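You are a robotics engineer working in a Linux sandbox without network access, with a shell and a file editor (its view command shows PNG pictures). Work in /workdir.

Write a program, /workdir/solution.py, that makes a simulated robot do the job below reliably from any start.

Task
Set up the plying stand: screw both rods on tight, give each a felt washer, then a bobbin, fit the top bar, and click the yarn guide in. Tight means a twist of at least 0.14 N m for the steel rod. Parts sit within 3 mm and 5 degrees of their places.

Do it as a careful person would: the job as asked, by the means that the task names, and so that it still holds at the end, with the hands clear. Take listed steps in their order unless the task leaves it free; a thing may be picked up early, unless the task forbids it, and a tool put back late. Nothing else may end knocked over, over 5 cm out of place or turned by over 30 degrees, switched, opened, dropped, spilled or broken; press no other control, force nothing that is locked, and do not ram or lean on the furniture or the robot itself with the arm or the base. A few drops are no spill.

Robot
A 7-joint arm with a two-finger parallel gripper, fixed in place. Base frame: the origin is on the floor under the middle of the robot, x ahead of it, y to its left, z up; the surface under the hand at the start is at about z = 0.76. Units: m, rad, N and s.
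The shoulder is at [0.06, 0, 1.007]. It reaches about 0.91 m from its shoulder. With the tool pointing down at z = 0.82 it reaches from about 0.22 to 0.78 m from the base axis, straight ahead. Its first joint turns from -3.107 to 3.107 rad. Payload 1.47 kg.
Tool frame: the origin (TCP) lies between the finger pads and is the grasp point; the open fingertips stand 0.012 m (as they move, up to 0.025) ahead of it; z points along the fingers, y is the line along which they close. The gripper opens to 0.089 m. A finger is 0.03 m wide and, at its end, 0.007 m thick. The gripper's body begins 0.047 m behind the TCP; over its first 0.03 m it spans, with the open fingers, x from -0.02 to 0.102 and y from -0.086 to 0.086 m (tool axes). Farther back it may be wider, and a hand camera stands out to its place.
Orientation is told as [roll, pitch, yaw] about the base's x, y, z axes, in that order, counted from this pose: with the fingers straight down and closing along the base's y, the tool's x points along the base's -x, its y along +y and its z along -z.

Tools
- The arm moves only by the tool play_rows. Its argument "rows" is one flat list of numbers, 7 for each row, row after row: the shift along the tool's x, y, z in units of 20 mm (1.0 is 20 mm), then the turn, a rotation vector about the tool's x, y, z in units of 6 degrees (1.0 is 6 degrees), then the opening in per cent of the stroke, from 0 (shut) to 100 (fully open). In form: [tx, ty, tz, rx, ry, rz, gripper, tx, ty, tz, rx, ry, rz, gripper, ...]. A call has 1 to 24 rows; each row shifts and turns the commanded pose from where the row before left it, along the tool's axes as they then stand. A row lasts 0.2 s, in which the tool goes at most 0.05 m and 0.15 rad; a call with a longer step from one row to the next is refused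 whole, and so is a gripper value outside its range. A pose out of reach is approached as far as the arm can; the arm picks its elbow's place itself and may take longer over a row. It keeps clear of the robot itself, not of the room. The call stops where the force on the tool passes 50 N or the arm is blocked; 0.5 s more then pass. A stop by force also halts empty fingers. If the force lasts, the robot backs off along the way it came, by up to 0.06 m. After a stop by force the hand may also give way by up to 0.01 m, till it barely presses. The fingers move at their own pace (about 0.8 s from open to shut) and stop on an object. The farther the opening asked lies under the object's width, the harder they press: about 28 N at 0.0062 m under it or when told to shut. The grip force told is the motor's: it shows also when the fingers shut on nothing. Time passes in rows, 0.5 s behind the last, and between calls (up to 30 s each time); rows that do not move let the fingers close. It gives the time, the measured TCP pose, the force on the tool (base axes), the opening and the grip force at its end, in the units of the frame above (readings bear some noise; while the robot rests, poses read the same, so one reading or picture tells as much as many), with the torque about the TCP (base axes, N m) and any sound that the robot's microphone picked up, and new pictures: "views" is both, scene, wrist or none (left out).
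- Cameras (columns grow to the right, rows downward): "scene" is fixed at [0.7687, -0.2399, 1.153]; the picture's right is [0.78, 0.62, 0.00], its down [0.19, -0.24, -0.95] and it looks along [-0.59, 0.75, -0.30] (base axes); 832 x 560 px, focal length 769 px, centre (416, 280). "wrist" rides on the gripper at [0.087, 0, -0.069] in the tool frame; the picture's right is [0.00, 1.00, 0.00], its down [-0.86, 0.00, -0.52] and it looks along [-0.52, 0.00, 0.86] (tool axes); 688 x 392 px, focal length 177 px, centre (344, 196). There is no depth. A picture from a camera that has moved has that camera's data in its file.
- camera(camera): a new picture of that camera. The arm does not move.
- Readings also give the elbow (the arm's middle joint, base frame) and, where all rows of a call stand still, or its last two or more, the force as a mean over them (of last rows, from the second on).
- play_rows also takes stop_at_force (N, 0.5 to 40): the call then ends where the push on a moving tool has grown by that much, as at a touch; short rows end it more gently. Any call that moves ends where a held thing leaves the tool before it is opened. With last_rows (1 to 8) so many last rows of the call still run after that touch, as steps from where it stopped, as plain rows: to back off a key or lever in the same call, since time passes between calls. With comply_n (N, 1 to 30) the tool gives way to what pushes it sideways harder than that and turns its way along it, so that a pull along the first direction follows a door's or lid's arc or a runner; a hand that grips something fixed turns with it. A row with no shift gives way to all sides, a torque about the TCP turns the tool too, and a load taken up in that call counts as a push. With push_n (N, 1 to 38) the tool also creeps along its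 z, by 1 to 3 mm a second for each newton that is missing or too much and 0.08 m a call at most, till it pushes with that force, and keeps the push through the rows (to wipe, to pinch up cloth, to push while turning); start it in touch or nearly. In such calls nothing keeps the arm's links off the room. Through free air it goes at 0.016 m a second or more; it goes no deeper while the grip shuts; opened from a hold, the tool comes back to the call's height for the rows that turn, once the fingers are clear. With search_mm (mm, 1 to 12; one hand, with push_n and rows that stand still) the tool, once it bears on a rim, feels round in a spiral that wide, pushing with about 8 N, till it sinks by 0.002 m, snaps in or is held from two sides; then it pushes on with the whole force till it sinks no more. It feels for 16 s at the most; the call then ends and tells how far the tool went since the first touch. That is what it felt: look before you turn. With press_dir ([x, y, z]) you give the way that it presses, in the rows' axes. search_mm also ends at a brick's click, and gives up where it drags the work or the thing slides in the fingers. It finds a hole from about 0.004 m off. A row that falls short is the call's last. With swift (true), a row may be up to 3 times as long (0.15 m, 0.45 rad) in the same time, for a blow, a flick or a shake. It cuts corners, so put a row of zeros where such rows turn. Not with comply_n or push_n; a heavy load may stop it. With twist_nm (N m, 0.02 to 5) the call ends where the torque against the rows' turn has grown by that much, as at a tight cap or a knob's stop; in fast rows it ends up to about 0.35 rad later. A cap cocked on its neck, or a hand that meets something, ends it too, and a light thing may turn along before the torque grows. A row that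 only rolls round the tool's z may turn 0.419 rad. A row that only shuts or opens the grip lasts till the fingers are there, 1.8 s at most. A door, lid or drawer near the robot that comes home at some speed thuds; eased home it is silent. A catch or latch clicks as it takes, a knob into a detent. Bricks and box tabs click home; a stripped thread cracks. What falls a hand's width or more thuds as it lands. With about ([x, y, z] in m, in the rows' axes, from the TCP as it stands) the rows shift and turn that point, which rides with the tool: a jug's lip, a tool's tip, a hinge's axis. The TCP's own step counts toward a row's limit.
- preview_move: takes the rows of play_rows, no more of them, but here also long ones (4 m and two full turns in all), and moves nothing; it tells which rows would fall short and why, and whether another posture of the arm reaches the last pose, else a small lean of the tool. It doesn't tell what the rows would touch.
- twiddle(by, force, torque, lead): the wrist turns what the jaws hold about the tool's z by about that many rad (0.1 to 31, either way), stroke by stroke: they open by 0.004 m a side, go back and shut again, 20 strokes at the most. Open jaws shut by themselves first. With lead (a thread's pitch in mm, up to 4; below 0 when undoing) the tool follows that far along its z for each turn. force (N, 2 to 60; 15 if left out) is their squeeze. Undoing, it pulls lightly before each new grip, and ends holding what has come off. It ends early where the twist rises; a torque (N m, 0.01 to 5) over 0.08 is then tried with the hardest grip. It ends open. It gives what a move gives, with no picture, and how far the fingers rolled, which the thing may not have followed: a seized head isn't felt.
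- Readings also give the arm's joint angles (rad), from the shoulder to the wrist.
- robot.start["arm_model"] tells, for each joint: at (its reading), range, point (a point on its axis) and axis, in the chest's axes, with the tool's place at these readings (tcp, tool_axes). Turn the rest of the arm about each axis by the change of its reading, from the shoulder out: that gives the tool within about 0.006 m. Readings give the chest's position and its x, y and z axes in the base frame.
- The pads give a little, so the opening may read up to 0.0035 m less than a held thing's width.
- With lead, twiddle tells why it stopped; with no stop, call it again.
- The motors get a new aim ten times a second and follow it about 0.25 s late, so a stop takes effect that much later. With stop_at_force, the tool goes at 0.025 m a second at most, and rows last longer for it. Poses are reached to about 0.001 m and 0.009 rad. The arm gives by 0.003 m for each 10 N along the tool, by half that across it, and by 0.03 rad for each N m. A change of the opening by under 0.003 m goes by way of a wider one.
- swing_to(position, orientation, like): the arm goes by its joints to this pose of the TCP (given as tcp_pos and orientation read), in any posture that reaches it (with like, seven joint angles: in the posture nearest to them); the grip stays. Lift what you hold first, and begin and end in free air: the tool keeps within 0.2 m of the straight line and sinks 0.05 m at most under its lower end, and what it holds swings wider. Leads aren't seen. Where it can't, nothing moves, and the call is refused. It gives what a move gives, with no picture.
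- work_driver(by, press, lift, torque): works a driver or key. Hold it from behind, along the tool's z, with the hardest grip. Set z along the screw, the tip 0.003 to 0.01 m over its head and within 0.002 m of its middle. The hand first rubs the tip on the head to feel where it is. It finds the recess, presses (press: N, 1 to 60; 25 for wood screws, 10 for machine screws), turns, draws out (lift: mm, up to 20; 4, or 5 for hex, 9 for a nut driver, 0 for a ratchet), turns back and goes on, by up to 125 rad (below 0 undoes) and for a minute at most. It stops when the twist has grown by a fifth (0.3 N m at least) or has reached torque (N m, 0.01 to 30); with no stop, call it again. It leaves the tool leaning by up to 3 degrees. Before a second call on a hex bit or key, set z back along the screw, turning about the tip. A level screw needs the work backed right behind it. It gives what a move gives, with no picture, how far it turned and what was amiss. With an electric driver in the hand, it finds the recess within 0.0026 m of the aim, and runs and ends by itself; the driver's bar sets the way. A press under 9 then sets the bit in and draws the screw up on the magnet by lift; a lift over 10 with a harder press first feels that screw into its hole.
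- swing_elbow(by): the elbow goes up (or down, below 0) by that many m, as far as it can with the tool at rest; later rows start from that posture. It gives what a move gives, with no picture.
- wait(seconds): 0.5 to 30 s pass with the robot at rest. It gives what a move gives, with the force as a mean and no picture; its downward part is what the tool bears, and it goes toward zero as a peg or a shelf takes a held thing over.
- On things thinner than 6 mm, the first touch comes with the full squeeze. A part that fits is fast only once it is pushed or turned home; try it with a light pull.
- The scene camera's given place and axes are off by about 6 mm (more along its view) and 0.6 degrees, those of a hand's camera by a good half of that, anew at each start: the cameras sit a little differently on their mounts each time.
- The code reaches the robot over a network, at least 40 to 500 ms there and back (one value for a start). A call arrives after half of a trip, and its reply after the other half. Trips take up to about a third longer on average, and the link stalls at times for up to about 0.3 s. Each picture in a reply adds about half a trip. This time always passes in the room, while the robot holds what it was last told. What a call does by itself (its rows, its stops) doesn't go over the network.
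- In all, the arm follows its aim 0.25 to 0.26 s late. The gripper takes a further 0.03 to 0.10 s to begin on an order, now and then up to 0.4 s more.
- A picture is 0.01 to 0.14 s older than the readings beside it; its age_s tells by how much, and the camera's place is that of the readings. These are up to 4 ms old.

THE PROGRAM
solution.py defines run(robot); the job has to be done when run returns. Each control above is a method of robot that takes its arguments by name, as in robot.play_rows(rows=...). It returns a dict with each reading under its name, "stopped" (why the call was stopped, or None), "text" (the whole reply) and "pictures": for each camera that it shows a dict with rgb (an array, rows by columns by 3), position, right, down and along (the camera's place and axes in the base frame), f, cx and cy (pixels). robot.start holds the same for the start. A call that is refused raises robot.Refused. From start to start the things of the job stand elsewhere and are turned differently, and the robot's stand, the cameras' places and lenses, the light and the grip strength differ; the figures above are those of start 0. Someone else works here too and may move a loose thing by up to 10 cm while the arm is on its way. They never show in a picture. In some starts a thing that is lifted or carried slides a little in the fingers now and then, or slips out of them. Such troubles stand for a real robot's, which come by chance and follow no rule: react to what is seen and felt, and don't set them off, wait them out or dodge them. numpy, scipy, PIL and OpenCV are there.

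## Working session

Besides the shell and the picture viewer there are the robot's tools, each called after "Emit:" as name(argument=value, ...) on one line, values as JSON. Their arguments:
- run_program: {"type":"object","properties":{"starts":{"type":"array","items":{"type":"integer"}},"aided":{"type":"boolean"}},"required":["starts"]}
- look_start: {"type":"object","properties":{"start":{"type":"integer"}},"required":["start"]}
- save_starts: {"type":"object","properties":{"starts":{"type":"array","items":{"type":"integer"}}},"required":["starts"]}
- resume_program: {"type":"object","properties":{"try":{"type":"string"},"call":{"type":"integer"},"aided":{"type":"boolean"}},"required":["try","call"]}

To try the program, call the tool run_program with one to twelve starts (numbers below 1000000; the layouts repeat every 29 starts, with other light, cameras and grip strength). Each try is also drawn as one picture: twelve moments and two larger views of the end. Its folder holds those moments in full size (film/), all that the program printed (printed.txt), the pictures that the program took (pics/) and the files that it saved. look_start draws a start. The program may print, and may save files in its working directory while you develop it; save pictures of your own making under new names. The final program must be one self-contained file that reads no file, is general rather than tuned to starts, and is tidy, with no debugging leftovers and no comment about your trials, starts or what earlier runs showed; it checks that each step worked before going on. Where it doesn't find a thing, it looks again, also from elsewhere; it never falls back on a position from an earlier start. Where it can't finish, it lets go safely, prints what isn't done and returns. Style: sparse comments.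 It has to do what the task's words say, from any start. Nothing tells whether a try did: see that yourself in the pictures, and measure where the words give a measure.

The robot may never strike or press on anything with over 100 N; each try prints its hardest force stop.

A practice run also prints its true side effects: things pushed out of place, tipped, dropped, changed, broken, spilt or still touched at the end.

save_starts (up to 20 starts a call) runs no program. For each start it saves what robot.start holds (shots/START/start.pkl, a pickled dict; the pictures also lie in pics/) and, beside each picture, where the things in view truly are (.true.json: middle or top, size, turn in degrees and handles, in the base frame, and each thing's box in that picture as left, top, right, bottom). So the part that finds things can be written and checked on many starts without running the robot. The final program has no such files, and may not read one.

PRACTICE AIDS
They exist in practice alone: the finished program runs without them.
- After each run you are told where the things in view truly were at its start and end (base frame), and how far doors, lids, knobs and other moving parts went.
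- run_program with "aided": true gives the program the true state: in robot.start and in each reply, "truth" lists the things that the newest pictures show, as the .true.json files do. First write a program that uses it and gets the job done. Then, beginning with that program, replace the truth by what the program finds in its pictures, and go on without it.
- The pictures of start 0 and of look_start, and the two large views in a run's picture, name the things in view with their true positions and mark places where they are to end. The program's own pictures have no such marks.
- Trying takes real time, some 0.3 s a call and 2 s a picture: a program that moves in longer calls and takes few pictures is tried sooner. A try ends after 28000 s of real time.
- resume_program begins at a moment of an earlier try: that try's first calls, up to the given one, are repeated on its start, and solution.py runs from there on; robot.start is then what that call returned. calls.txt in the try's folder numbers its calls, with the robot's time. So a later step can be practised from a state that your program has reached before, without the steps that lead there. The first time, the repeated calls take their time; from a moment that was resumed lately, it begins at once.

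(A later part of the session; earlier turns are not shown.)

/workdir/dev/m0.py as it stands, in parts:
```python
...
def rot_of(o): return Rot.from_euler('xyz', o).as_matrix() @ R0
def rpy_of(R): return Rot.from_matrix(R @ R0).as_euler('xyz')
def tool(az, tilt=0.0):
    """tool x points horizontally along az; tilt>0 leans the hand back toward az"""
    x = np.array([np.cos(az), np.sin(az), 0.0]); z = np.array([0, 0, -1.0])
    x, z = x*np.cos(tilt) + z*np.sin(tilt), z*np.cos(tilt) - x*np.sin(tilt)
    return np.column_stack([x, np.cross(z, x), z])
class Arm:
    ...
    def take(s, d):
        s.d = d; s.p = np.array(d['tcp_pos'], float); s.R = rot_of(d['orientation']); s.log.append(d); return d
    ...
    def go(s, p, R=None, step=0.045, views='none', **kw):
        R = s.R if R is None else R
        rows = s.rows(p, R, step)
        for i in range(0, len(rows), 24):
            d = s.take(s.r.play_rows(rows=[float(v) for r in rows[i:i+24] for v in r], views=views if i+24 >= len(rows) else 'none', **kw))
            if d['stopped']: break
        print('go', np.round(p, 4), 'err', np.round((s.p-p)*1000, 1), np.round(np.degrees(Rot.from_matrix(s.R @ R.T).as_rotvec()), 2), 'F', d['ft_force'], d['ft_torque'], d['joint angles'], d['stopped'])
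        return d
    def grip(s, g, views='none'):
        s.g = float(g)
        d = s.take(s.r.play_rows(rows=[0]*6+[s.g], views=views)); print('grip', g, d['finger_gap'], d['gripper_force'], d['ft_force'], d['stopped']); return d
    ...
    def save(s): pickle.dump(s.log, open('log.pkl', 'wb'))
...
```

View /workdir/v/a.png

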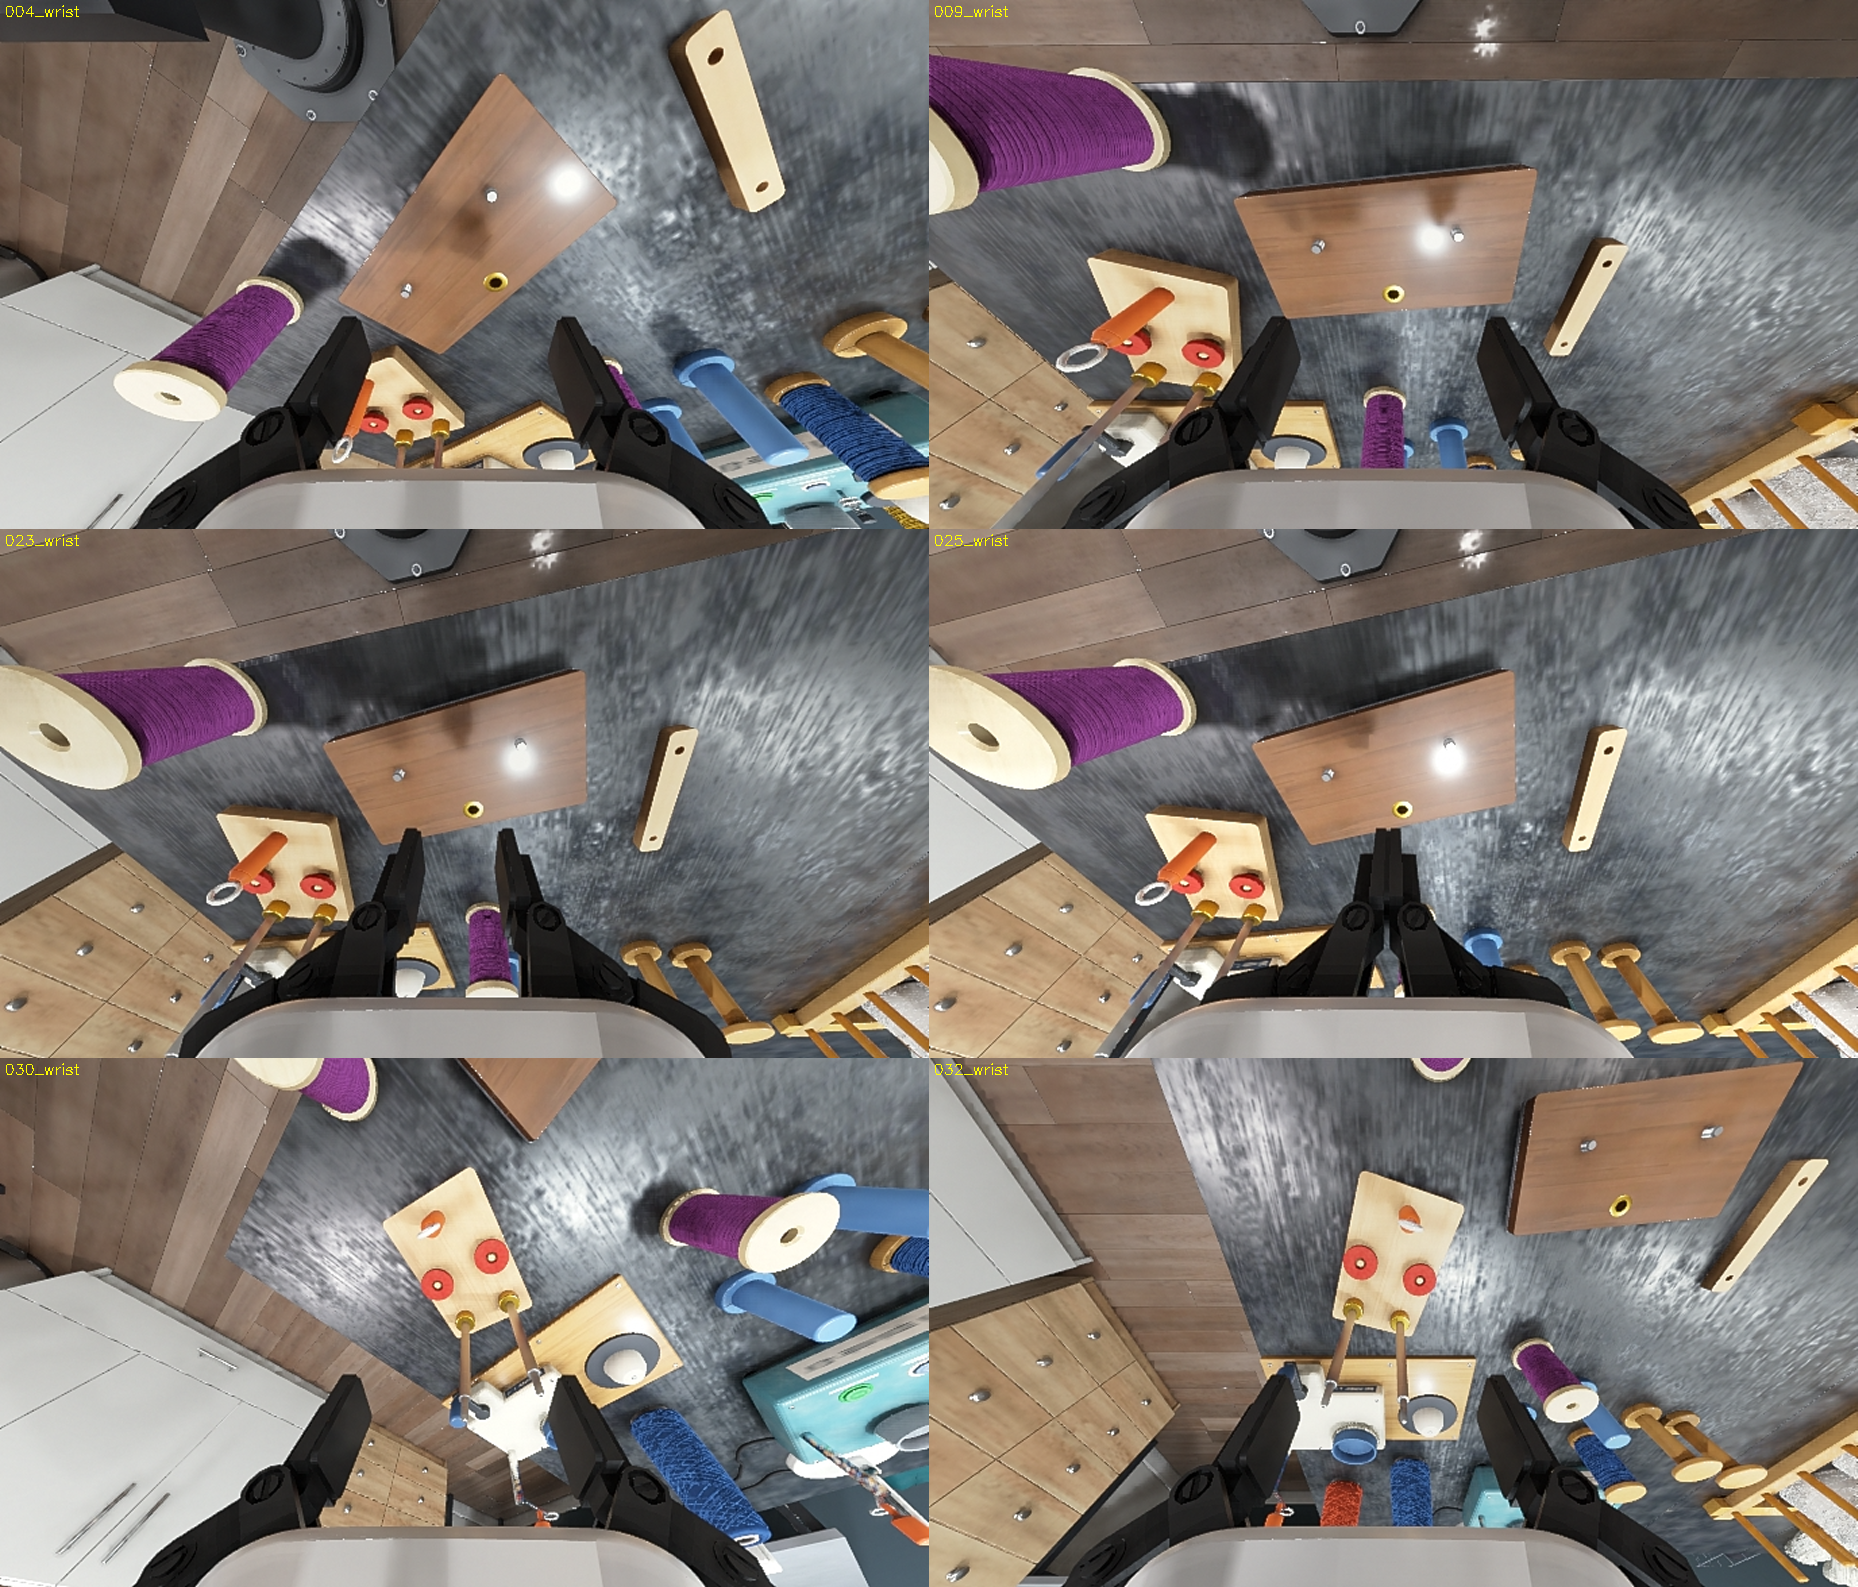

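View /workdir/v/b.png

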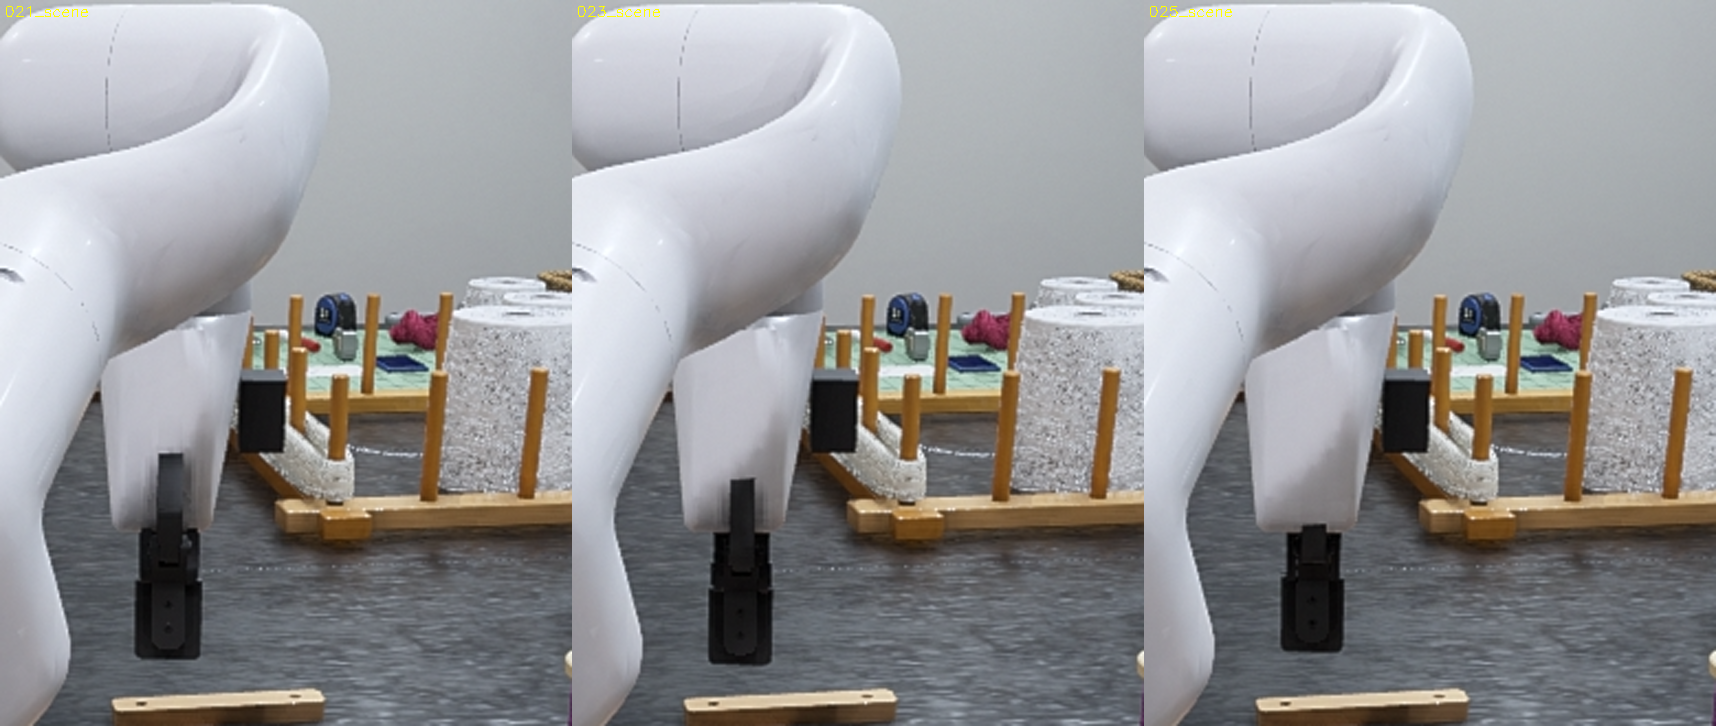

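```bash
cd /workdir; cat > dev/e2.py <<'E'
def run(robot):
    a = Arm(robot)
    try:
        a.go([0.45, 0.16, 1.02], tool(np.radians(128)))
        a.go([0.47, 0.14, 0.93], tool(np.radians(128)), views='scene')
        a.go([0.47, 0.14, 0.93], tool(np.radians(38)), views='scene')
        for g in (65, 43, 25, 11, 0): a.grip(g, 'scene')
        a.go([0.47, 0.14, 0.93], tool(np.radians(-52)), views='scene')
        a.grip(43, 'scene')
        a.go([0.40, 0.40, 1.0], tool(np.radians(90)))
        def st(v, n=1, z=0, **kw):
            p = a.p.copy(); R = a.R.copy()
            rows = [*(np.array(v)/20/n), 0, 0, 0, a.g]*n + [0]*6*0 + [0,0,0,0,0,0,a.g]*z
            d = a.take(robot.play_rows(rows=[float(x) for x in rows], **kw))
            print(v, n, z, 'moved', np.round(R.T @ (a.p-p)*1000, 1), 'rel', np.round(R.T @ (a.p-p0)*1000, 1), d['orientation'], d['time'], d['joint angles'])
        p0 = a.p.copy()
        for i in range(4): st([0,0,0])
        for i in range(8): st([0.5,0,0])
        for i in range(8): st([-0.5,0,0])
        for i in range(6): st([0,0.5,0])
        for i in range(6): st([0,0,0.5])
        for i in range(2):
            st([40,0,0]); st([0,0,0]); st([-40,0,0]); st([0,0,0])
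        for i in range(2):
            st([40,0,0],4); st([-40,0,0],4)
        for i in range(2):
            st([0,0,80],2,3); st([0,0,-80],2,3)
        d = a.take(robot.wait(seconds=2)); print(d['text'])
        a.go([0.40, 0.40, 1.0], tool(np.radians(90)))
        d = a.take(robot.swing_to(position=[0.45,0.3,1.03], orientation=list(rpy_of(tool(np.radians(150), 0.7))))); print(d['text'], rpy_of(tool(np.radians(150), 0.7)))
        p0 = a.p.copy()
        st([0,0,0]); st([0,0,0])
    finally:
        a.save()
E
cat dev/m0.py dev/e2.py > solution.py
```

```text
(no output)
```

Emit:
run_program(starts=[0], aided=true)

```text
start 0: the program ran to its end; ended at 91 s after 64 calls; force stops 0; side effects: none; picture: runs/005_start0/film.png
truly, at the start (base frame, m): plying stand base middle [0.309, 0.428, 0.779], turned 140.0 degrees; felt washer middle [0.522, 0.374, 0.789], turned -62.0 degrees; plying bobbin middle [0.373, 0.239, 0.81], turned -178.0 degrees; felt washer middle [0.554, 0.313, 0.789], turned -62.0 degrees; plying bobbin middle [0.486, 0.592, 0.81], turned -112.0 degrees; top bar middle [0.225, 0.605, 0.767], turned -135.0 degrees; steel rod middle [0.577, 0.398, 0.856], turned -62.0 degrees; steel rod middle [0.605, 0.345, 0.856], turned -62.0 degrees; yarn guide middle [0.485, 0.315, 0.81], turned -62.0 degrees; parts board middle [0.538, 0.343, 0.775], turned -62.0 degrees
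truly, at the end (base frame, m): plying stand base middle [0.309, 0.428, 0.779], turned 140.0 degrees; felt washer middle [0.522, 0.374, 0.789], turned -62.0 degrees; plying bobbin middle [0.373, 0.239, 0.81], turned -178.0 degrees; felt washer middle [0.554, 0.313, 0.789], turned -62.0 degrees; plying bobbin middle [0.486, 0.592, 0.81], turned -112.0 degrees; top bar middle [0.225, 0.605, 0.767], turned -135.0 degrees; steel rod middle [0.577, 0.398, 0.856], turned -62.0 degrees; steel rod middle [0.605, 0.345, 0.856], turned -62.0 degrees; yarn guide middle [0.485, 0.315, 0.81], turned -62.0 degrees; parts board middle [0.538, 0.343, 0.775], turned -62.0 degrees; ball winder crank middle [0.728, 0.347, 0.823], turned to 0.0 degrees (shut 0.0, open 360.0); ball winder chuck middle [0.783, 0.504, 0.811], turned to 0.0 degrees (shut 0.0, open 360.0)
truly, parts that move: ball winder crank turns from 0 (shut) to 360 (open) degrees: 0 at the start, 0 to 0 on the way, 0 at the end; ball winder chuck turns from 0 (shut) to 360 (open) degrees: 0 at the start, 0 to 0 on the way, 0 at the end
721]
[0, 0, 0] 1 0 moved [ 0.1 -0.1 -0.1] rel [-0.6  1.7  1.6] [-0.006, 0.0, -1.574] 68.4 [0.942, 0.175, -0.091, 1.735, 0.021, 1.236, -0.721]
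[40, 0, 0] 4 0 moved [41.2  0.8 -0.3] rel [40.6  2.5  1.3] [-0.006, 0.0, -1.574] 70.2 [0.962, 0.288, -0.066, 1.581, 0.024, 1.276, -0.675]
[-40, 0, 0] 4 0 moved [-40.8   0.3   1.1] rel [-0.2  2.8  2.4] [-0.006, 0.002, -1.576] 71.8 [0.929, 0.178, -0.079, 1.733, 0.019, 1.234, -0.721]
[40, 0, 0] 4 0 moved [41.2  1.2 -1.2] rel [41.   4.   1.2] [-0.006, 0.0, -1.574] 73.4 [0.949, 0.293, -0.054, 1.576, 0.021, 1.276, -0.675]
[-40, 0, 0] 4 0 moved [-40.   -0.1   1.5] rel [1.  4.  2.6] [-0.006, 0.002, -1.574] 75.2 [0.916, 0.183, -0.065, 1.728, 0.017, 1.234, -0.721]
[0, 0, 80] 2 3 moved [ 0.9 -0.  79.7] rel [ 1.9  4.  82.3] [-0.006, 0.0, -1.574] 77.0 [0.976, 0.246, -0.127, 1.876, 0.042, 1.025, -0.735]
[0, 0, -80] 2 3 moved [ -0.3  -1.5 -81.6] rel [1.8 2.5 0.7] [-0.006, 0.0, -1.576] 78.9 [0.965, 0.183, -0.115, 1.723, 0.026, 1.241, -0.724]
[0, 0, 80] 2 3 moved [-0.5  0.3 82.9] rel [ 1.3  2.8 83.6] [-0.006, 0.0, -1.574] 80.7 [0.951, 0.243, -0.098, 1.883, 0.033, 1.019, -0.728]
[0, 0, -80] 2 3 moved [ -1.4   0.7 -82.3] rel [-0.1  3.5  1.3] [-0.006, 0.0, -1.576] 82.5 [0.937, 0.18, -0.087, 1.728, 0.021, 1.237, -0.723]
time: 85.4
tcp_pos: [0.4051, 0.3995, 0.9992]
orientation: [-0.006, 0.0, -1.574]
ft_force: [-0.5, -1.1, -0.1]
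mean force: [0.16, 0.2, -0.03]
ft_torque: [0.01, -0.01, 0.0]
finger_gap: 0.0381
gripper_force: 0.1
joint angles: [0.937, 0.18, -0.087, 1.728, 0.021, 1.237, -0.723]
elbow: [0.1258, 0.0809, 1.2884]
chest position: [-0.0, -0.0, 1.0071]
chest axes: [[1.0, 0.0, 0.0], [0.0, 1.0, 0.0], [0.0, 0.0, 1.0]]
go [0.4 0.4 1. ] err [ 0.   0.  -0.2] [ 0.29 -0.11  0.22] F [0.6, -0.8, 0.3] [0.0, 0.01, -0.01] [0.942, 0.162, -0.084, 1.751, 0.017, 1.225, -0.719] None
time: 88.5
tcp_pos: [0.45, 0.3002, 1.0302]
orientation: [0.0, -0.701, -0.52]
ft_force: [0.5, -0.5, 0.1]
ft_torque: [0.0, -0.03, 0.0]
finger_gap: 0.0381
gripper_force: 0.0
joint angles: [0.972, -0.047, -0.031, 2.049, -0.77, 1.176, -1.358]
elbow: [0.0823, 0.028, 1.3031]
chest position: [-0.0, -0.0, 1.0071]
chest axes: [[1.0, 0.0, 0.0], [0.0, 1.0, 0.0], [0.0, 0.0, 1.0]] [ 0.         -0.7        -0.52359878]
[0, 0, 0] 1 0 moved [-0.  -0.2  0.5] rel [-0.  -0.2  0.5] [0.0, -0.701, -0.522] 89.5 [0.97, -0.045, -0.031, 2.049, -0.77, 1.176, -1.358]
[0, 0, 0] 1 0 moved [-0.1  0.  -0.1] rel [-0.1 -0.2  0.5] [0.0, -0.701, -0.522] 90.4 [0.97, -0.045, -0.031, 2.049, -0.77, 1.176, -1.358]
```

```bash
cd /workdir/runs; R=$(ls -d * | tail -1); echo $R; cat $R/printed.txt | cut -c1-200; ls $R/pics | grep png
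```

```text
005_start0
go [0.45 0.16 1.02] err [ 0.2 -0.4  1.7] [-0.16  0.02  0.09] F [-0.5, 0.5, 0.0] [-0.03, 0.0, 0.02] [0.84, -0.208, -0.412, 2.086, -0.091, 1.25, -1.772] None
go [0.47 0.14 0.93] err [-1.7 -0.1 -1. ] [ 0.    0.   -0.02] F [-0.5, 0.9, -0.8] [-0.01, 0.03, -0.01] [0.801, -0.093, -0.461, 2.246, -0.049, 0.977, -1.866] None
go [0.47 0.14 0.93] err [ 1.6  0.5 -1. ] [ 0.07 -0.09 -0.21] F [0.0, 1.0, -0.1] [0.01, 0.02, 0.0] [0.693, -0.077, -0.36, 2.236, -0.031, 0.976, -0.307] None
grip 65 0.058 0.1 [-0.4, 0.4, -0.4] None
grip 43 0.0382 0.1 [-0.5, 0.1, -0.9] None
grip 25 0.0221 0.0 [-0.4, 0.9, -0.9] None
grip 11 0.0098 0.0 [-0.1, 0.4, -0.4] None
grip 0 0.0 22.8 [0.3, 0.9, -0.3] None
go [0.47 0.14 0.93] err [-0.3 -0.5 -0.2] [-0.02 -0.16  0.29] F [0.5, 0.0, 0.5] [0.04, -0.02, 0.0] [0.595, -0.082, -0.262, 2.243, -0.028, 0.977, 1.253] None
grip 43 0.0381 0.1 [-1.1, -0.8, 0.2] None
go [0.4 0.4 1. ] err [ 1.6 -0.4  0.6] [ 0.    0.29 -0.07] F [0.0, -1.0, 0.7] [0.0, 0.0, 0.01] [0.974, 0.171, -0.122, 1.735, 0.026, 1.239, -0.724] None
[0, 0, 0] 1 0 moved [-0.1  0.   0.1] rel [-0.1  0.   0.1] [-0.005, 0.0, -1.576] 26.2 [0.974, 0.171, -0.122, 1.735, 0.026, 1.239, -0.723]
[0, 0, 0] 1 0 moved [-0.  -0.1  0. ] rel [-0.1 -0.1  0.1] [-0.005, 0.0, -1.576] 27.2 [0.974, 0.171, -0.122, 1.735, 0.026, 1.239, -0.723]
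[0, 0, 0] 1 0 moved [ 0.  -0.  -0.1] rel [-0.1 -0.1  0. ] [-0.005, 0.0, -1.574] 28.2 [0.974, 0.171, -0.122, 1.735, 0.026, 1.239, -0.723]
[0, 0, 0] 1 0 moved [0.  0.  0.1] rel [-0.1 -0.1  0.1] [-0.005, 0.0, -1.574] 29.3 [0.974, 0.171, -0.122, 1.735, 0.026, 1.239, -0.723]
[0.5, 0, 0] 1 0 moved [0. 0. 0.] rel [-0.1 -0.1  0.1] [-0.005, 0.0, -1.576] 30.2 [0.974, 0.171, -0.122, 1.735, 0.026, 1.239, -0.723]
[0.5, 0, 0] 1 0 moved [ 1.8  0.3 -1.1] rel [ 1.7  0.2 -1. ] [-0.005, 0.0, -1.574] 31.3 [0.974, 0.176, -0.12, 1.726, 0.026, 1.244, -0.721]
[0.5, 0, 0] 1 0 moved [ 0.7 -0.9  0. ] rel [ 2.4 -0.7 -1. ] [-0.005, 0.0, -1.576] 32.4 [0.974, 0.176, -0.12, 1.726, 0.026, 1.244, -0.719]
[0.5, 0, 0] 1 0 moved [0.  0.1 0.1] rel [ 2.4 -0.6 -0.9] [-0.005, 0.0, -1.576] 33.4 [0.974, 0.176, -0.12, 1.726, 0.026, 1.244, -0.719]
[0.5, 0, 0] 1 0 moved [ 1.3  0.2 -0.1] rel [ 3.7 -0.4 -1. ] [-0.005, 0.0, -1.574] 34.4 [0.976, 0.18, -0.119, 1.721, 0.028, 1.244, -0.717]
[0.5, 0, 0] 1 0 moved [-0.1  0.1 -0.3] rel [ 3.6 -0.3 -1.3] [-0.005, 0.0, -1.576] 35.5 [0.976, 0.18, -0.119, 1.721, 0.028, 1.244, -0.717]
[0.5, 0, 0] 1 0 moved [0.6 0.8 0.4] rel [ 4.2  0.5 -0.9] [-0.005, 0.0, -1.576] 36.5 [0.974, 0.183, -0.119, 1.716, 0.028, 1.246, -0.717]
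[0.5, 0, 0] 1 0 moved [-0.  -0.1 -0.2] rel [ 4.2  0.4 -1.1] [-0.005, 0.0, -1.576] 37.5 [0.974, 0.183, -0.119, 1.717, 0.028, 1.246, -0.717]
[-0.5, 0, 0] 1 0 moved [0. 0. 0.] rel [ 4.2  0.4 -1.1] [-0.005, 0.0, -1.576] 38.5 [0.974, 0.183, -0.119, 1.717, 0.028, 1.246, -0.717]
[-0.5, 0, 0] 1 0 moved [0. 0. 0.] rel [ 4.2  0.4 -1.1] [-0.005, 0.0, -1.576] 39.5 [0.974, 0.183, -0.119, 1.717, 0.028, 1.246, -0.717]
[-0.5, 0, 0] 1 0 moved [0. 0. 0.] rel [ 4.2  0.4 -1.1] [-0.005, 0.0, -1.574] 40.6 [0.974, 0.183, -0.119, 1.717, 0.028, 1.246, -0.717]
[-0.5, 0, 0] 1 0 moved [-1.5 -0.1 -0.1] rel [ 2.7  0.3 -1.2] [-0.005, 0.0, -1.576] 41.6 [0.974, 0.178, -0.12, 1.723, 0.028, 1.244, -0.719]
[-0.5, 0, 0] 1 0 moved [0.1 0.  0.2] rel [ 2.8  0.3 -1. ] [-0.005, 0.0, -1.576] 42.7 [0.974, 0.18, -0.119, 1.723, 0.028, 1.244, -0.719]
[-0.5, 0, 0] 1 0 moved [-1.7 -0.1 -0.3] rel [ 1.1  0.2 -1.3] [-0.005, 0.002, -1.576] 43.7 [0.972, 0.175, -0.12, 1.728, 0.026, 1.243, -0.721]
[-0.5, 0, 0] 1 0 moved [ 0.1 -0.1  0.3] rel [ 1.2  0.1 -1. ] [-0.005, 0.0, -1.574] 44.7 [0.972, 0.175, -0.12, 1.728, 0.026, 1.244, -0.721]
[-0.5, 0, 0] 1 0 moved [-0.8  0.7  1.1] rel [0.4 0.8 0.1] [-0.005, 0.0, -1.576] 45.8 [0.972, 0.175, -0.12, 1.73, 0.026, 1.241, -0.723]
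[0, 0.5, 0] 1 0 moved [ 0.1 -0.1 -0.1] rel [ 0.5  0.7 -0. ] [-0.005, 0.0, -1.576] 46.8 [0.972, 0.175, -0.12, 1.73, 0.026, 1.241, -0.723]
[0, 0.5, 0] 1 0 moved [0.  0.  0.1] rel [0.5 0.7 0.1] [-0.005, 0.0, -1.576] 47.8 [0.972, 0.175, -0.12, 1.73, 0.026, 1.241, -0.723]
[0, 0.5, 0] 1 0 moved [ 0.6  0.8 -0.2] rel [ 1.1  1.5 -0.1] [-0.005, 0.0, -1.576] 48.8 [0.97, 0.178, -0.12, 1.726, 0.028, 1.241, -0.723]
[0, 0.5, 0] 1 0 moved [-0.  -0.1 -0.2] rel [ 1.1  1.4 -0.3] [-0.005, 0.0, -1.574] 50.0 [0.97, 0.178, -0.12, 1.726, 0.028, 1.241, -0.723]
[0, 0.5, 0] 1 0 moved [-0.8  0.9  0.3] rel [ 0.3  2.3 -0. ] [-0.005, 0.0, -1.576] 51.1 [0.969, 0.178, -0.12, 1.726, 0.028, 1.241, -0.724]
[0, 0.5, 0] 1 0 moved [0.6 0.8 0.2] rel [0.9 3.1 0.2] [-0.005, 0.0, -1.576] 52.1 [0.969, 0.182, -0.12, 1.723, 0.028, 1.243, -0.726]
[0, 0, 0.5] 1 0 moved [-0.  -0.1 -0.2] rel [ 0.9  3.  -0. ] [-0.005, 0.0, -1.574] 53.2 [0.969, 0.182, -0.12, 1.723, 0.028, 1.243, -0.726]
[0, 0, 0.5] 1 0 moved [0. 0. 0.] rel [ 0.9  3.  -0. ] [-0.005, 0.0, -1.574] 54.2 [0.969, 0.182, -0.12, 1.723, 0.028, 1.243, -0.726]
[0, 0, 0.5] 1 0 moved [-0.  -0.2  1. ] rel [0.9 2.8 1. ] [-0.005, 0.0, -1.574] 55.2 [0.969, 0.182, -0.12, 1.724, 0.028, 1.239, -0.726]
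[0, 0, 0.5] 1 0 moved [-0.4 -0.8 -0.3] rel [0.5 2.  0.7] [-0.005, 0.0, -1.574] 56.2 [0.969, 0.178, -0.12, 1.73, 0.028, 1.239, -0.724]
[0, 0, 0.5] 1 0 moved [0.  0.  0.2] rel [0.5 2.  0.9] [-0.005, 0.0, -1.574] 57.2 [0.969, 0.178, -0.12, 1.73, 0.028, 1.239, -0.724]
[0, 0, 0.5] 1 0 moved [0.4 1.  1.3] rel [0.9 3.  2.2] [-0.005, 0.0, -1.576] 58.2 [0.969, 0.182, -0.12, 1.728, 0.028, 1.237, -0.726]
[40, 0, 0] 1 0 moved [41.1 -0.4  0.8] rel [42.   2.6  3. ] [-0.007, 0.0, -1.574] 59.4 [0.986, 0.295, -0.094, 1.58, 0.033, 1.274, -0.681]
[0, 0, 0] 1 0 moved [-0.3  0.1 -0.4] rel [41.7  2.8  2.6] [-0.006, 0.0, -1.574] 60.4 [0.986, 0.291, -0.094, 1.581, 0.033, 1.272, -0.681]
[-40, 0, 0] 1 0 moved [-41.4   0.8   0.7] rel [0.3 3.6 3.3] [-0.006, 0.002, -1.576] 61.5 [0.955, 0.18, -0.106, 1.733, 0.024, 1.23, -0.724]
[0, 0, 0] 1 0 moved [ 0.3 -0.2  0.1] rel [0.6 3.4 3.4] [-0.006, 0.0, -1.574] 62.5 [0.955, 0.182, -0.106, 1.731, 0.024, 1.232, -0.724]
[40, 0, 0] 1 0 moved [38.9 -1.7  0.8] rel [39.5  1.7  4.2] [-0.006, 0.0, -1.574] 63.8 [0.974, 0.284, -0.08, 1.595, 0.028, 1.267, -0.679]
[0, 0, 0] 1 0 moved [-0.1  0.4  0.1] rel [39.4  2.1  4.3] [-0.006, 0.0, -1.576] 64.8 [0.974, 0.284, -0.08, 1.595, 0.028, 1.265, -0.679]
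[-40, 0, 0] 1 0 moved [-40.1  -0.2  -2.6] rel [-0.7  1.8  1.7] [-0.006, 0.0, -1.576] 66.7 [0.942, 0.175, -0.091, 1.735, 0.021, 1.236, -0.721]
[0, 0, 0] 1 0 moved [ 0.1 -0.1 -0.1] rel [-0.6  1.7  1.6] [-0.006, 0.0, -1.574] 68.4 [0.942, 0.175, -0.091, 1.735, 0.021, 1.236, -0.721]
[40, 0, 0] 4 0 moved [41.2  0.8 -0.3] rel [40.6  2.5  1.3] [-0.006, 0.0, -1.574] 70.2 [0.962, 0.288, -0.066, 1.581, 0.024, 1.276, -0.675]
[-40, 0, 0] 4 0 moved [-40.8   0.3   1.1] rel [-0.2  2.8  2.4] [-0.006, 0.002, -1.576] 71.8 [0.929, 0.178, -0.079, 1.733, 0.019, 1.234, -0.721]
[40, 0, 0] 4 0 moved [41.2  1.2 -1.2] rel [41.   4.   1.2] [-0.006, 0.0, -1.574] 73.4 [0.949, 0.293, -0.054, 1.576, 0.021, 1.276, -0.675]
[-40, 0, 0] 4 0 moved [-40.   -0.1   1.5] rel [1.  4.  2.6] [-0.006, 0.002, -1.574] 75.2 [0.916, 0.183, -0.065, 1.728, 0.017, 1.234, -0.721]
[0, 0, 80] 2 3 moved [ 0.9 -0.  79.7] rel [ 1.9  4.  82.3] [-0.006, 0.0, -1.574] 77.0 [0.976, 0.246, -0.127, 1.876, 0.042, 1.025, -0.735]
[0, 0, -80] 2 3 moved [ -0.3  -1.5 -81.6] rel [1.8 2.5 0.7] [-0.006, 0.0, -1.576] 78.9 [0.965, 0.183, -0.115, 1.723, 0.026, 1.241, -0.724]
[0, 0, 80] 2 3 moved [-0.5  0.3 82.9] rel [ 1.3  2.8 83.6] [-0.006, 0.0, -1.574] 80.7 [0.951, 0.243, -0.098, 1.883, 0.033, 1.019, -0.728]
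[0, 0, -80] 2 3 moved [ -1.4   0.7 -82.3] rel [-0.1  3.5  1.3] [-0.006, 0.0, -1.576] 82.5 [0.937, 0.18, -0.087, 1.728, 0.021, 1.237, -0.723]
time: 85.4
tcp_pos: [0.4051, 0.3995, 0.9992]
orientation: [-0.006, 0.0, -1.574]
ft_force: [-0.5, -1.1, -0.1]
mean force: [0.16, 0.2, -0.03]
ft_torque: [0.01, -0.01, 0.0]
finger_gap: 0.0381
gripper_force: 0.1
joint angles: [0.937, 0.18, -0.087, 1.728, 0.021, 1.237, -0.723]
elbow: [0.1258, 0.0809, 1.2884]
chest position: [-0.0, -0.0, 1.0071]
chest axes: [[1.0, 0.0, 0.0], [0.0, 1.0, 0.0], [0.0, 0.0, 1.0]]
go [0.4 0.4 1. ] err [ 0.   0.  -0.2] [ 0.29 -0.11  0.22] F [0.6, -0.8, 0.3] [0.0, 0.01, -0.01] [0.942, 0.162, -0.084, 1.751, 0.017, 1.225, -0.719] None
time: 88.5
tcp_pos: [0.45, 0.3002, 1.0302]
orientation: [0.0, -0.701, -0.52]
ft_force: [0.5, -0.5, 0.1]
ft_torque: [0.0, -0.03, 0.0]
finger_gap: 0.0381
gripper_force: 0.0
joint angles: [0.972, -0.047, -0.031, 2.049, -0.77, 1.176, -1.358]
elbow: [0.0823, 0.028, 1.3031]
chest position: [-0.0, -0.0, 1.0071]
chest axes: [[1.0, 0.0, 0.0], [0.0, 1.0, 0.0], [0.0, 0.0, 1.0]] [ 0.         -0.7        -0.52359878]
[0, 0, 0] 1 0 moved [-0.  -0.2  0.5] rel [-0.  -0.2  0.5] [0.0, -0.701, -0.522] 89.5 [0.97, -0.045, -0.031, 2.049, -0.77, 1.176, -1.358]
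[0, 0, 0] 1 0 moved [-0.1  0.  -0.1] rel [-0.1 -0.2  0.5] [0.0, -0.701, -0.522] 90.4 [0.97, -0.045, -0.031, 2.049, -0.77, 1.176, -1.358]
000_scene.png
000_wrist.png
002_scene.png
003_scene.png
004_scene.png
005_scene.png
006_scene.png
007_scene.png
008_scene.png
009_scene.png
010_scene.png
```

```bash
cd /workdir; cat > dev/sil.py <<'E'
import pickle,numpy as np,cv2,sys
sys.path.insert(0,'dev')
from m0 import *
L=pickle.load(open('runs/005_start0/log.pkl','rb'))
L=[d for d in L[1:] if d['pictures']]
outs=[]
for i,ax in ((0,1),(1,0),(3,0),(5,0),(7,1),(8,1)):
    d=L[i]; c=d['pictures']['scene']; p=np.array(d['tcp_pos']); R=rot_of(d['orientation'])
    k=2.5
    u,v=np.meshgrid((np.arange(int(250*k))/k-125)/1000,(np.arange(int(290*k))/k-250)/1000)
    P=p+u[...,None]*R[:,1-ax if 0 else ax]+v[...,None]*R[:,2]
    if i in(0,7,8): P=p+u[...,None]*R[:,1]+v[...,None]*R[:,2]
    Q=P-c['position']; z=Q@c['along']
    im=cv2.remap(c['rgb'][:,:,::-1],(c['cx']+c['f']*(Q@c['right'])/z).astype('f4'),(c['cy']+c['f']*(Q@c['down'])/z).astype('f4'),cv2.INTER_CUBIC)
    im=(255*(im/255.)**0.6).astype('u1')
    for a in range(-120,121,20):
        cv2.line(im,(int((a+125)*k),0),(int((a+125)*k),9999),(0,255,0) if a else (0,0,255),1); cv2.putText(im,str(a),(int((a+125)*k),12),0,0.4,(0,0,255))
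    for a in range(-240,41,20):
        cv2.line(im,(0,int((a+250)*k)),(9999,int((a+250)*k)),(0,255,0) if a else (0,0,255),1); cv2.putText(im,str(a),(0,int((a+250)*k)),0,0.4,(0,0,255))
    outs.append(im)
cv2.imwrite('v/a.png',np.vstack([np.hstack(outs[:3]),np.hstack(outs[3:])]))
E
python3 dev/sil.py
```

```text
(no output)
```

View /workdir/v/a.png

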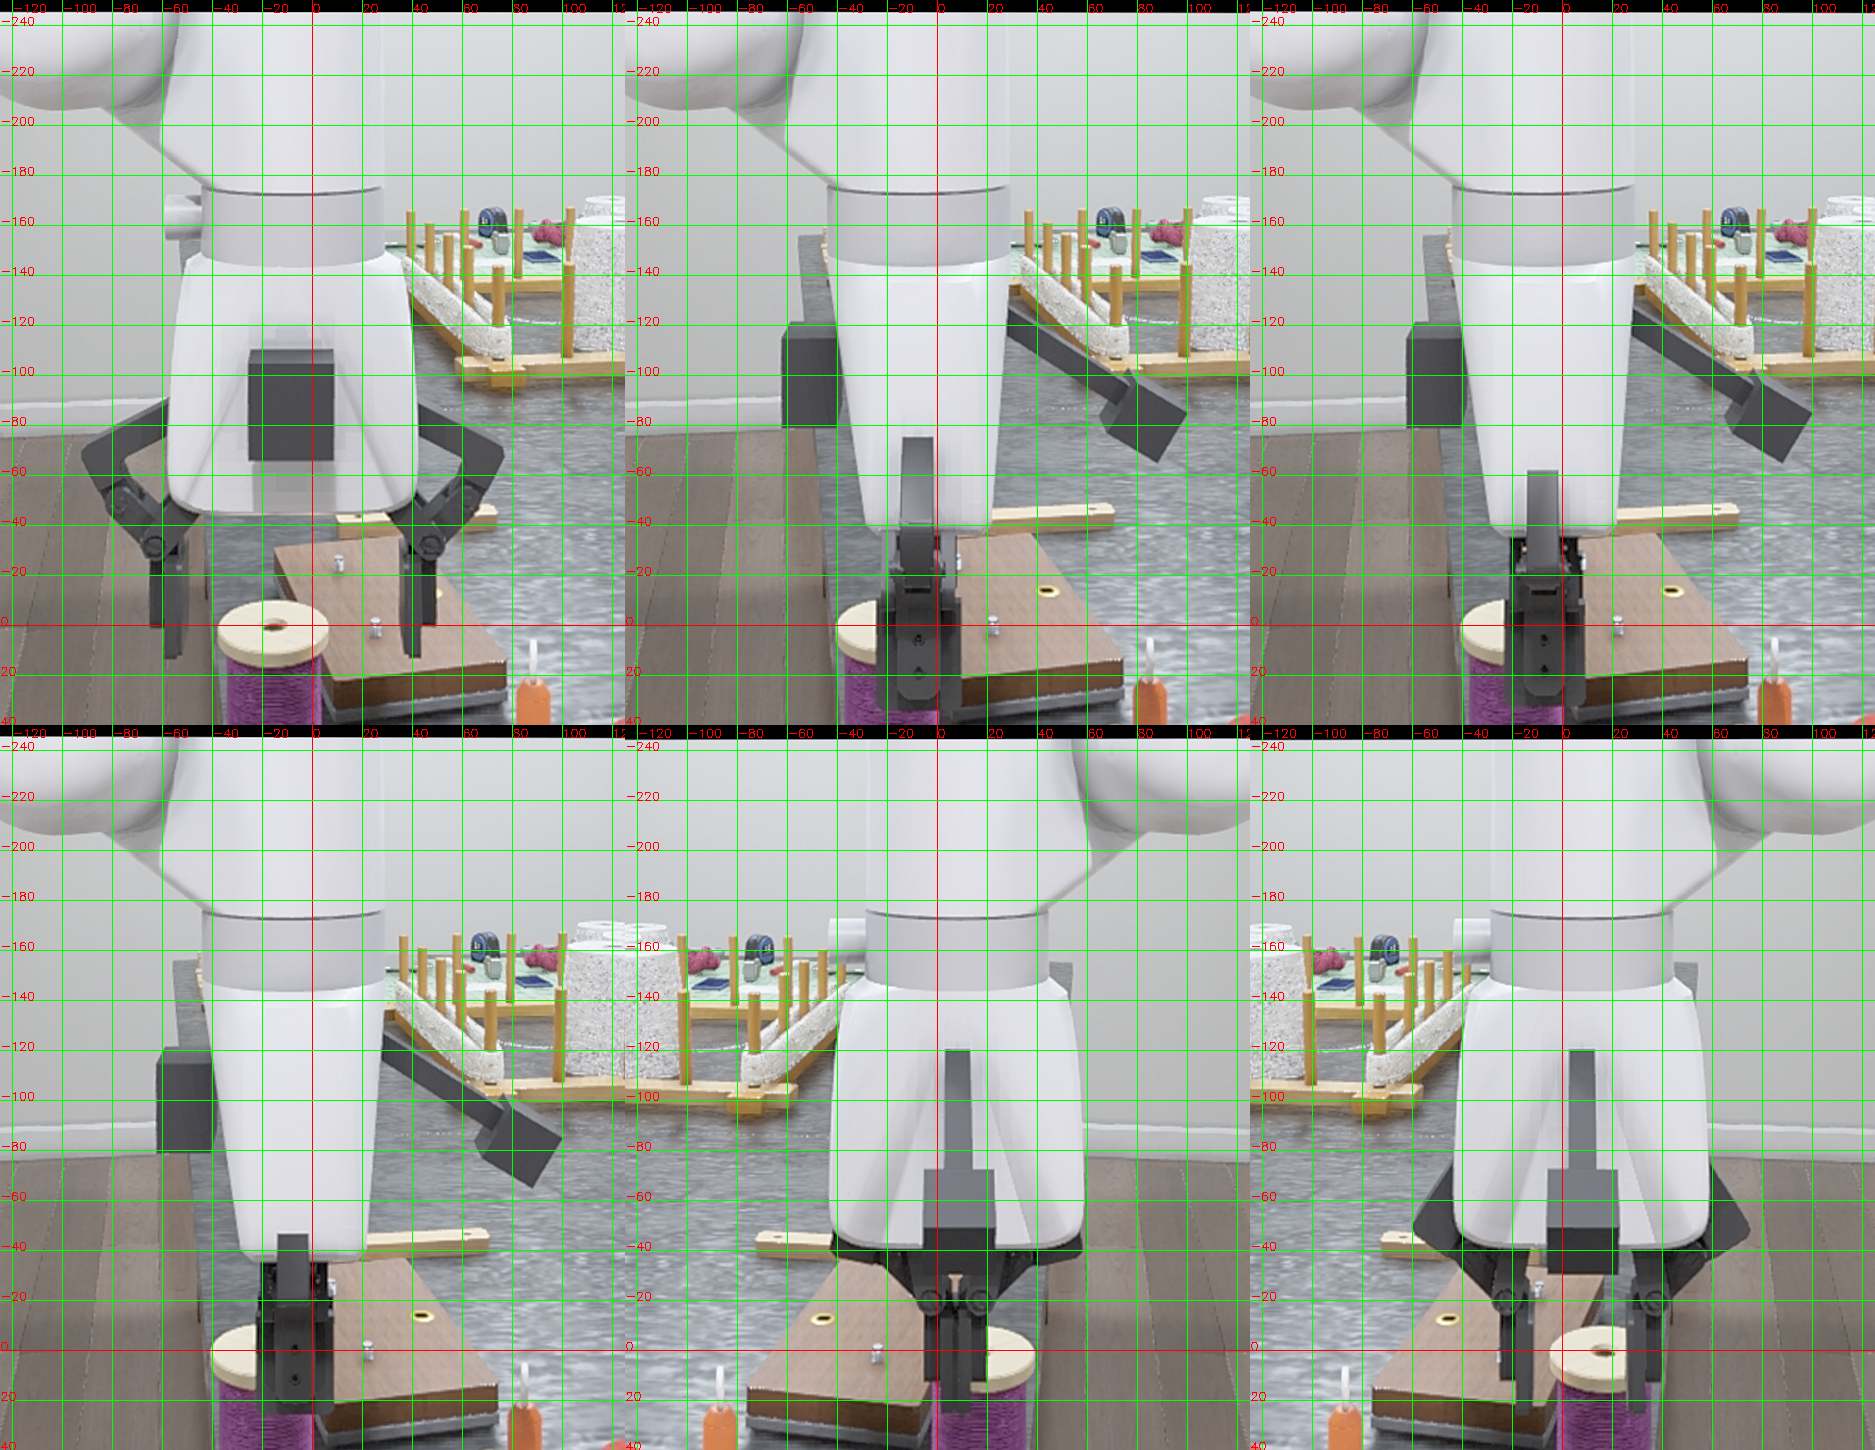

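```bash
cd /workdir; cat > dev/rect.py <<'E'
import pickle,numpy as np,cv2,sys
sys.path.insert(0,'dev')
from m0 import *
def rect(c,ctr,yaw,z,w,h,k=4,grid=10):
    u,v=np.meshgrid((np.arange(int(w*k))/k-w/2)/1000,-(np.arange(int(h*k))/k-h/2)/1000)
    a=np.radians(yaw)
    P=np.dstack([ctr[0]+u*np.cos(a)-v*np.sin(a),ctr[1]+u*np.sin(a)+v*np.cos(a),u*0+z])
    Q=P-c['position']; zz=Q@c['along']
    im=cv2.remap(c['rgb'][:,:,::-1],(c['cx']-.5+c['f']*(Q@c['right'])/zz).astype('f4'),(c['cy']-.5+c['f']*(Q@c['down'])/zz).astype('f4'),cv2.INTER_CUBIC)
    if grid:
        o=im.copy()
        for a in range(-200,201,grid):
            cv2.line(o,(int((a+w/2)*k),0),(int((a+w/2)*k),9999),(0,255,0) if a else (0,0,255),1)
            cv2.line(o,(0,int((a+h/2)*k)),(9999,int((a+h/2)*k)),(0,255,0) if a else (0,0,255),1)
        im=cv2.addWeighted(im,.7,o,.3,0)
    return im
if __name__=='__main__':
    L=pickle.load(open('runs/004_start0/log.pkl','rb'))
    C=[d['pictures']['wrist'] for d in L[1:] if 'wrist' in d['pictures']]
    A=[rect(C[i],[0.309,0.428],140,0.788,230,130) for i in (0,1,2,3)]
    B=[rect(C[0],[0.225,0.605],-135,0.774,230,130),rect(C[-3],[0.538,0.343],-62+90,0.778,230,130)]
    cv2.imwrite('v/a.png',np.vstack([np.hstack(A[:2]),np.hstack(A[2:]),np.hstack(B)]))
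E
python3 dev/rect.py
```

```text
(no output)
```

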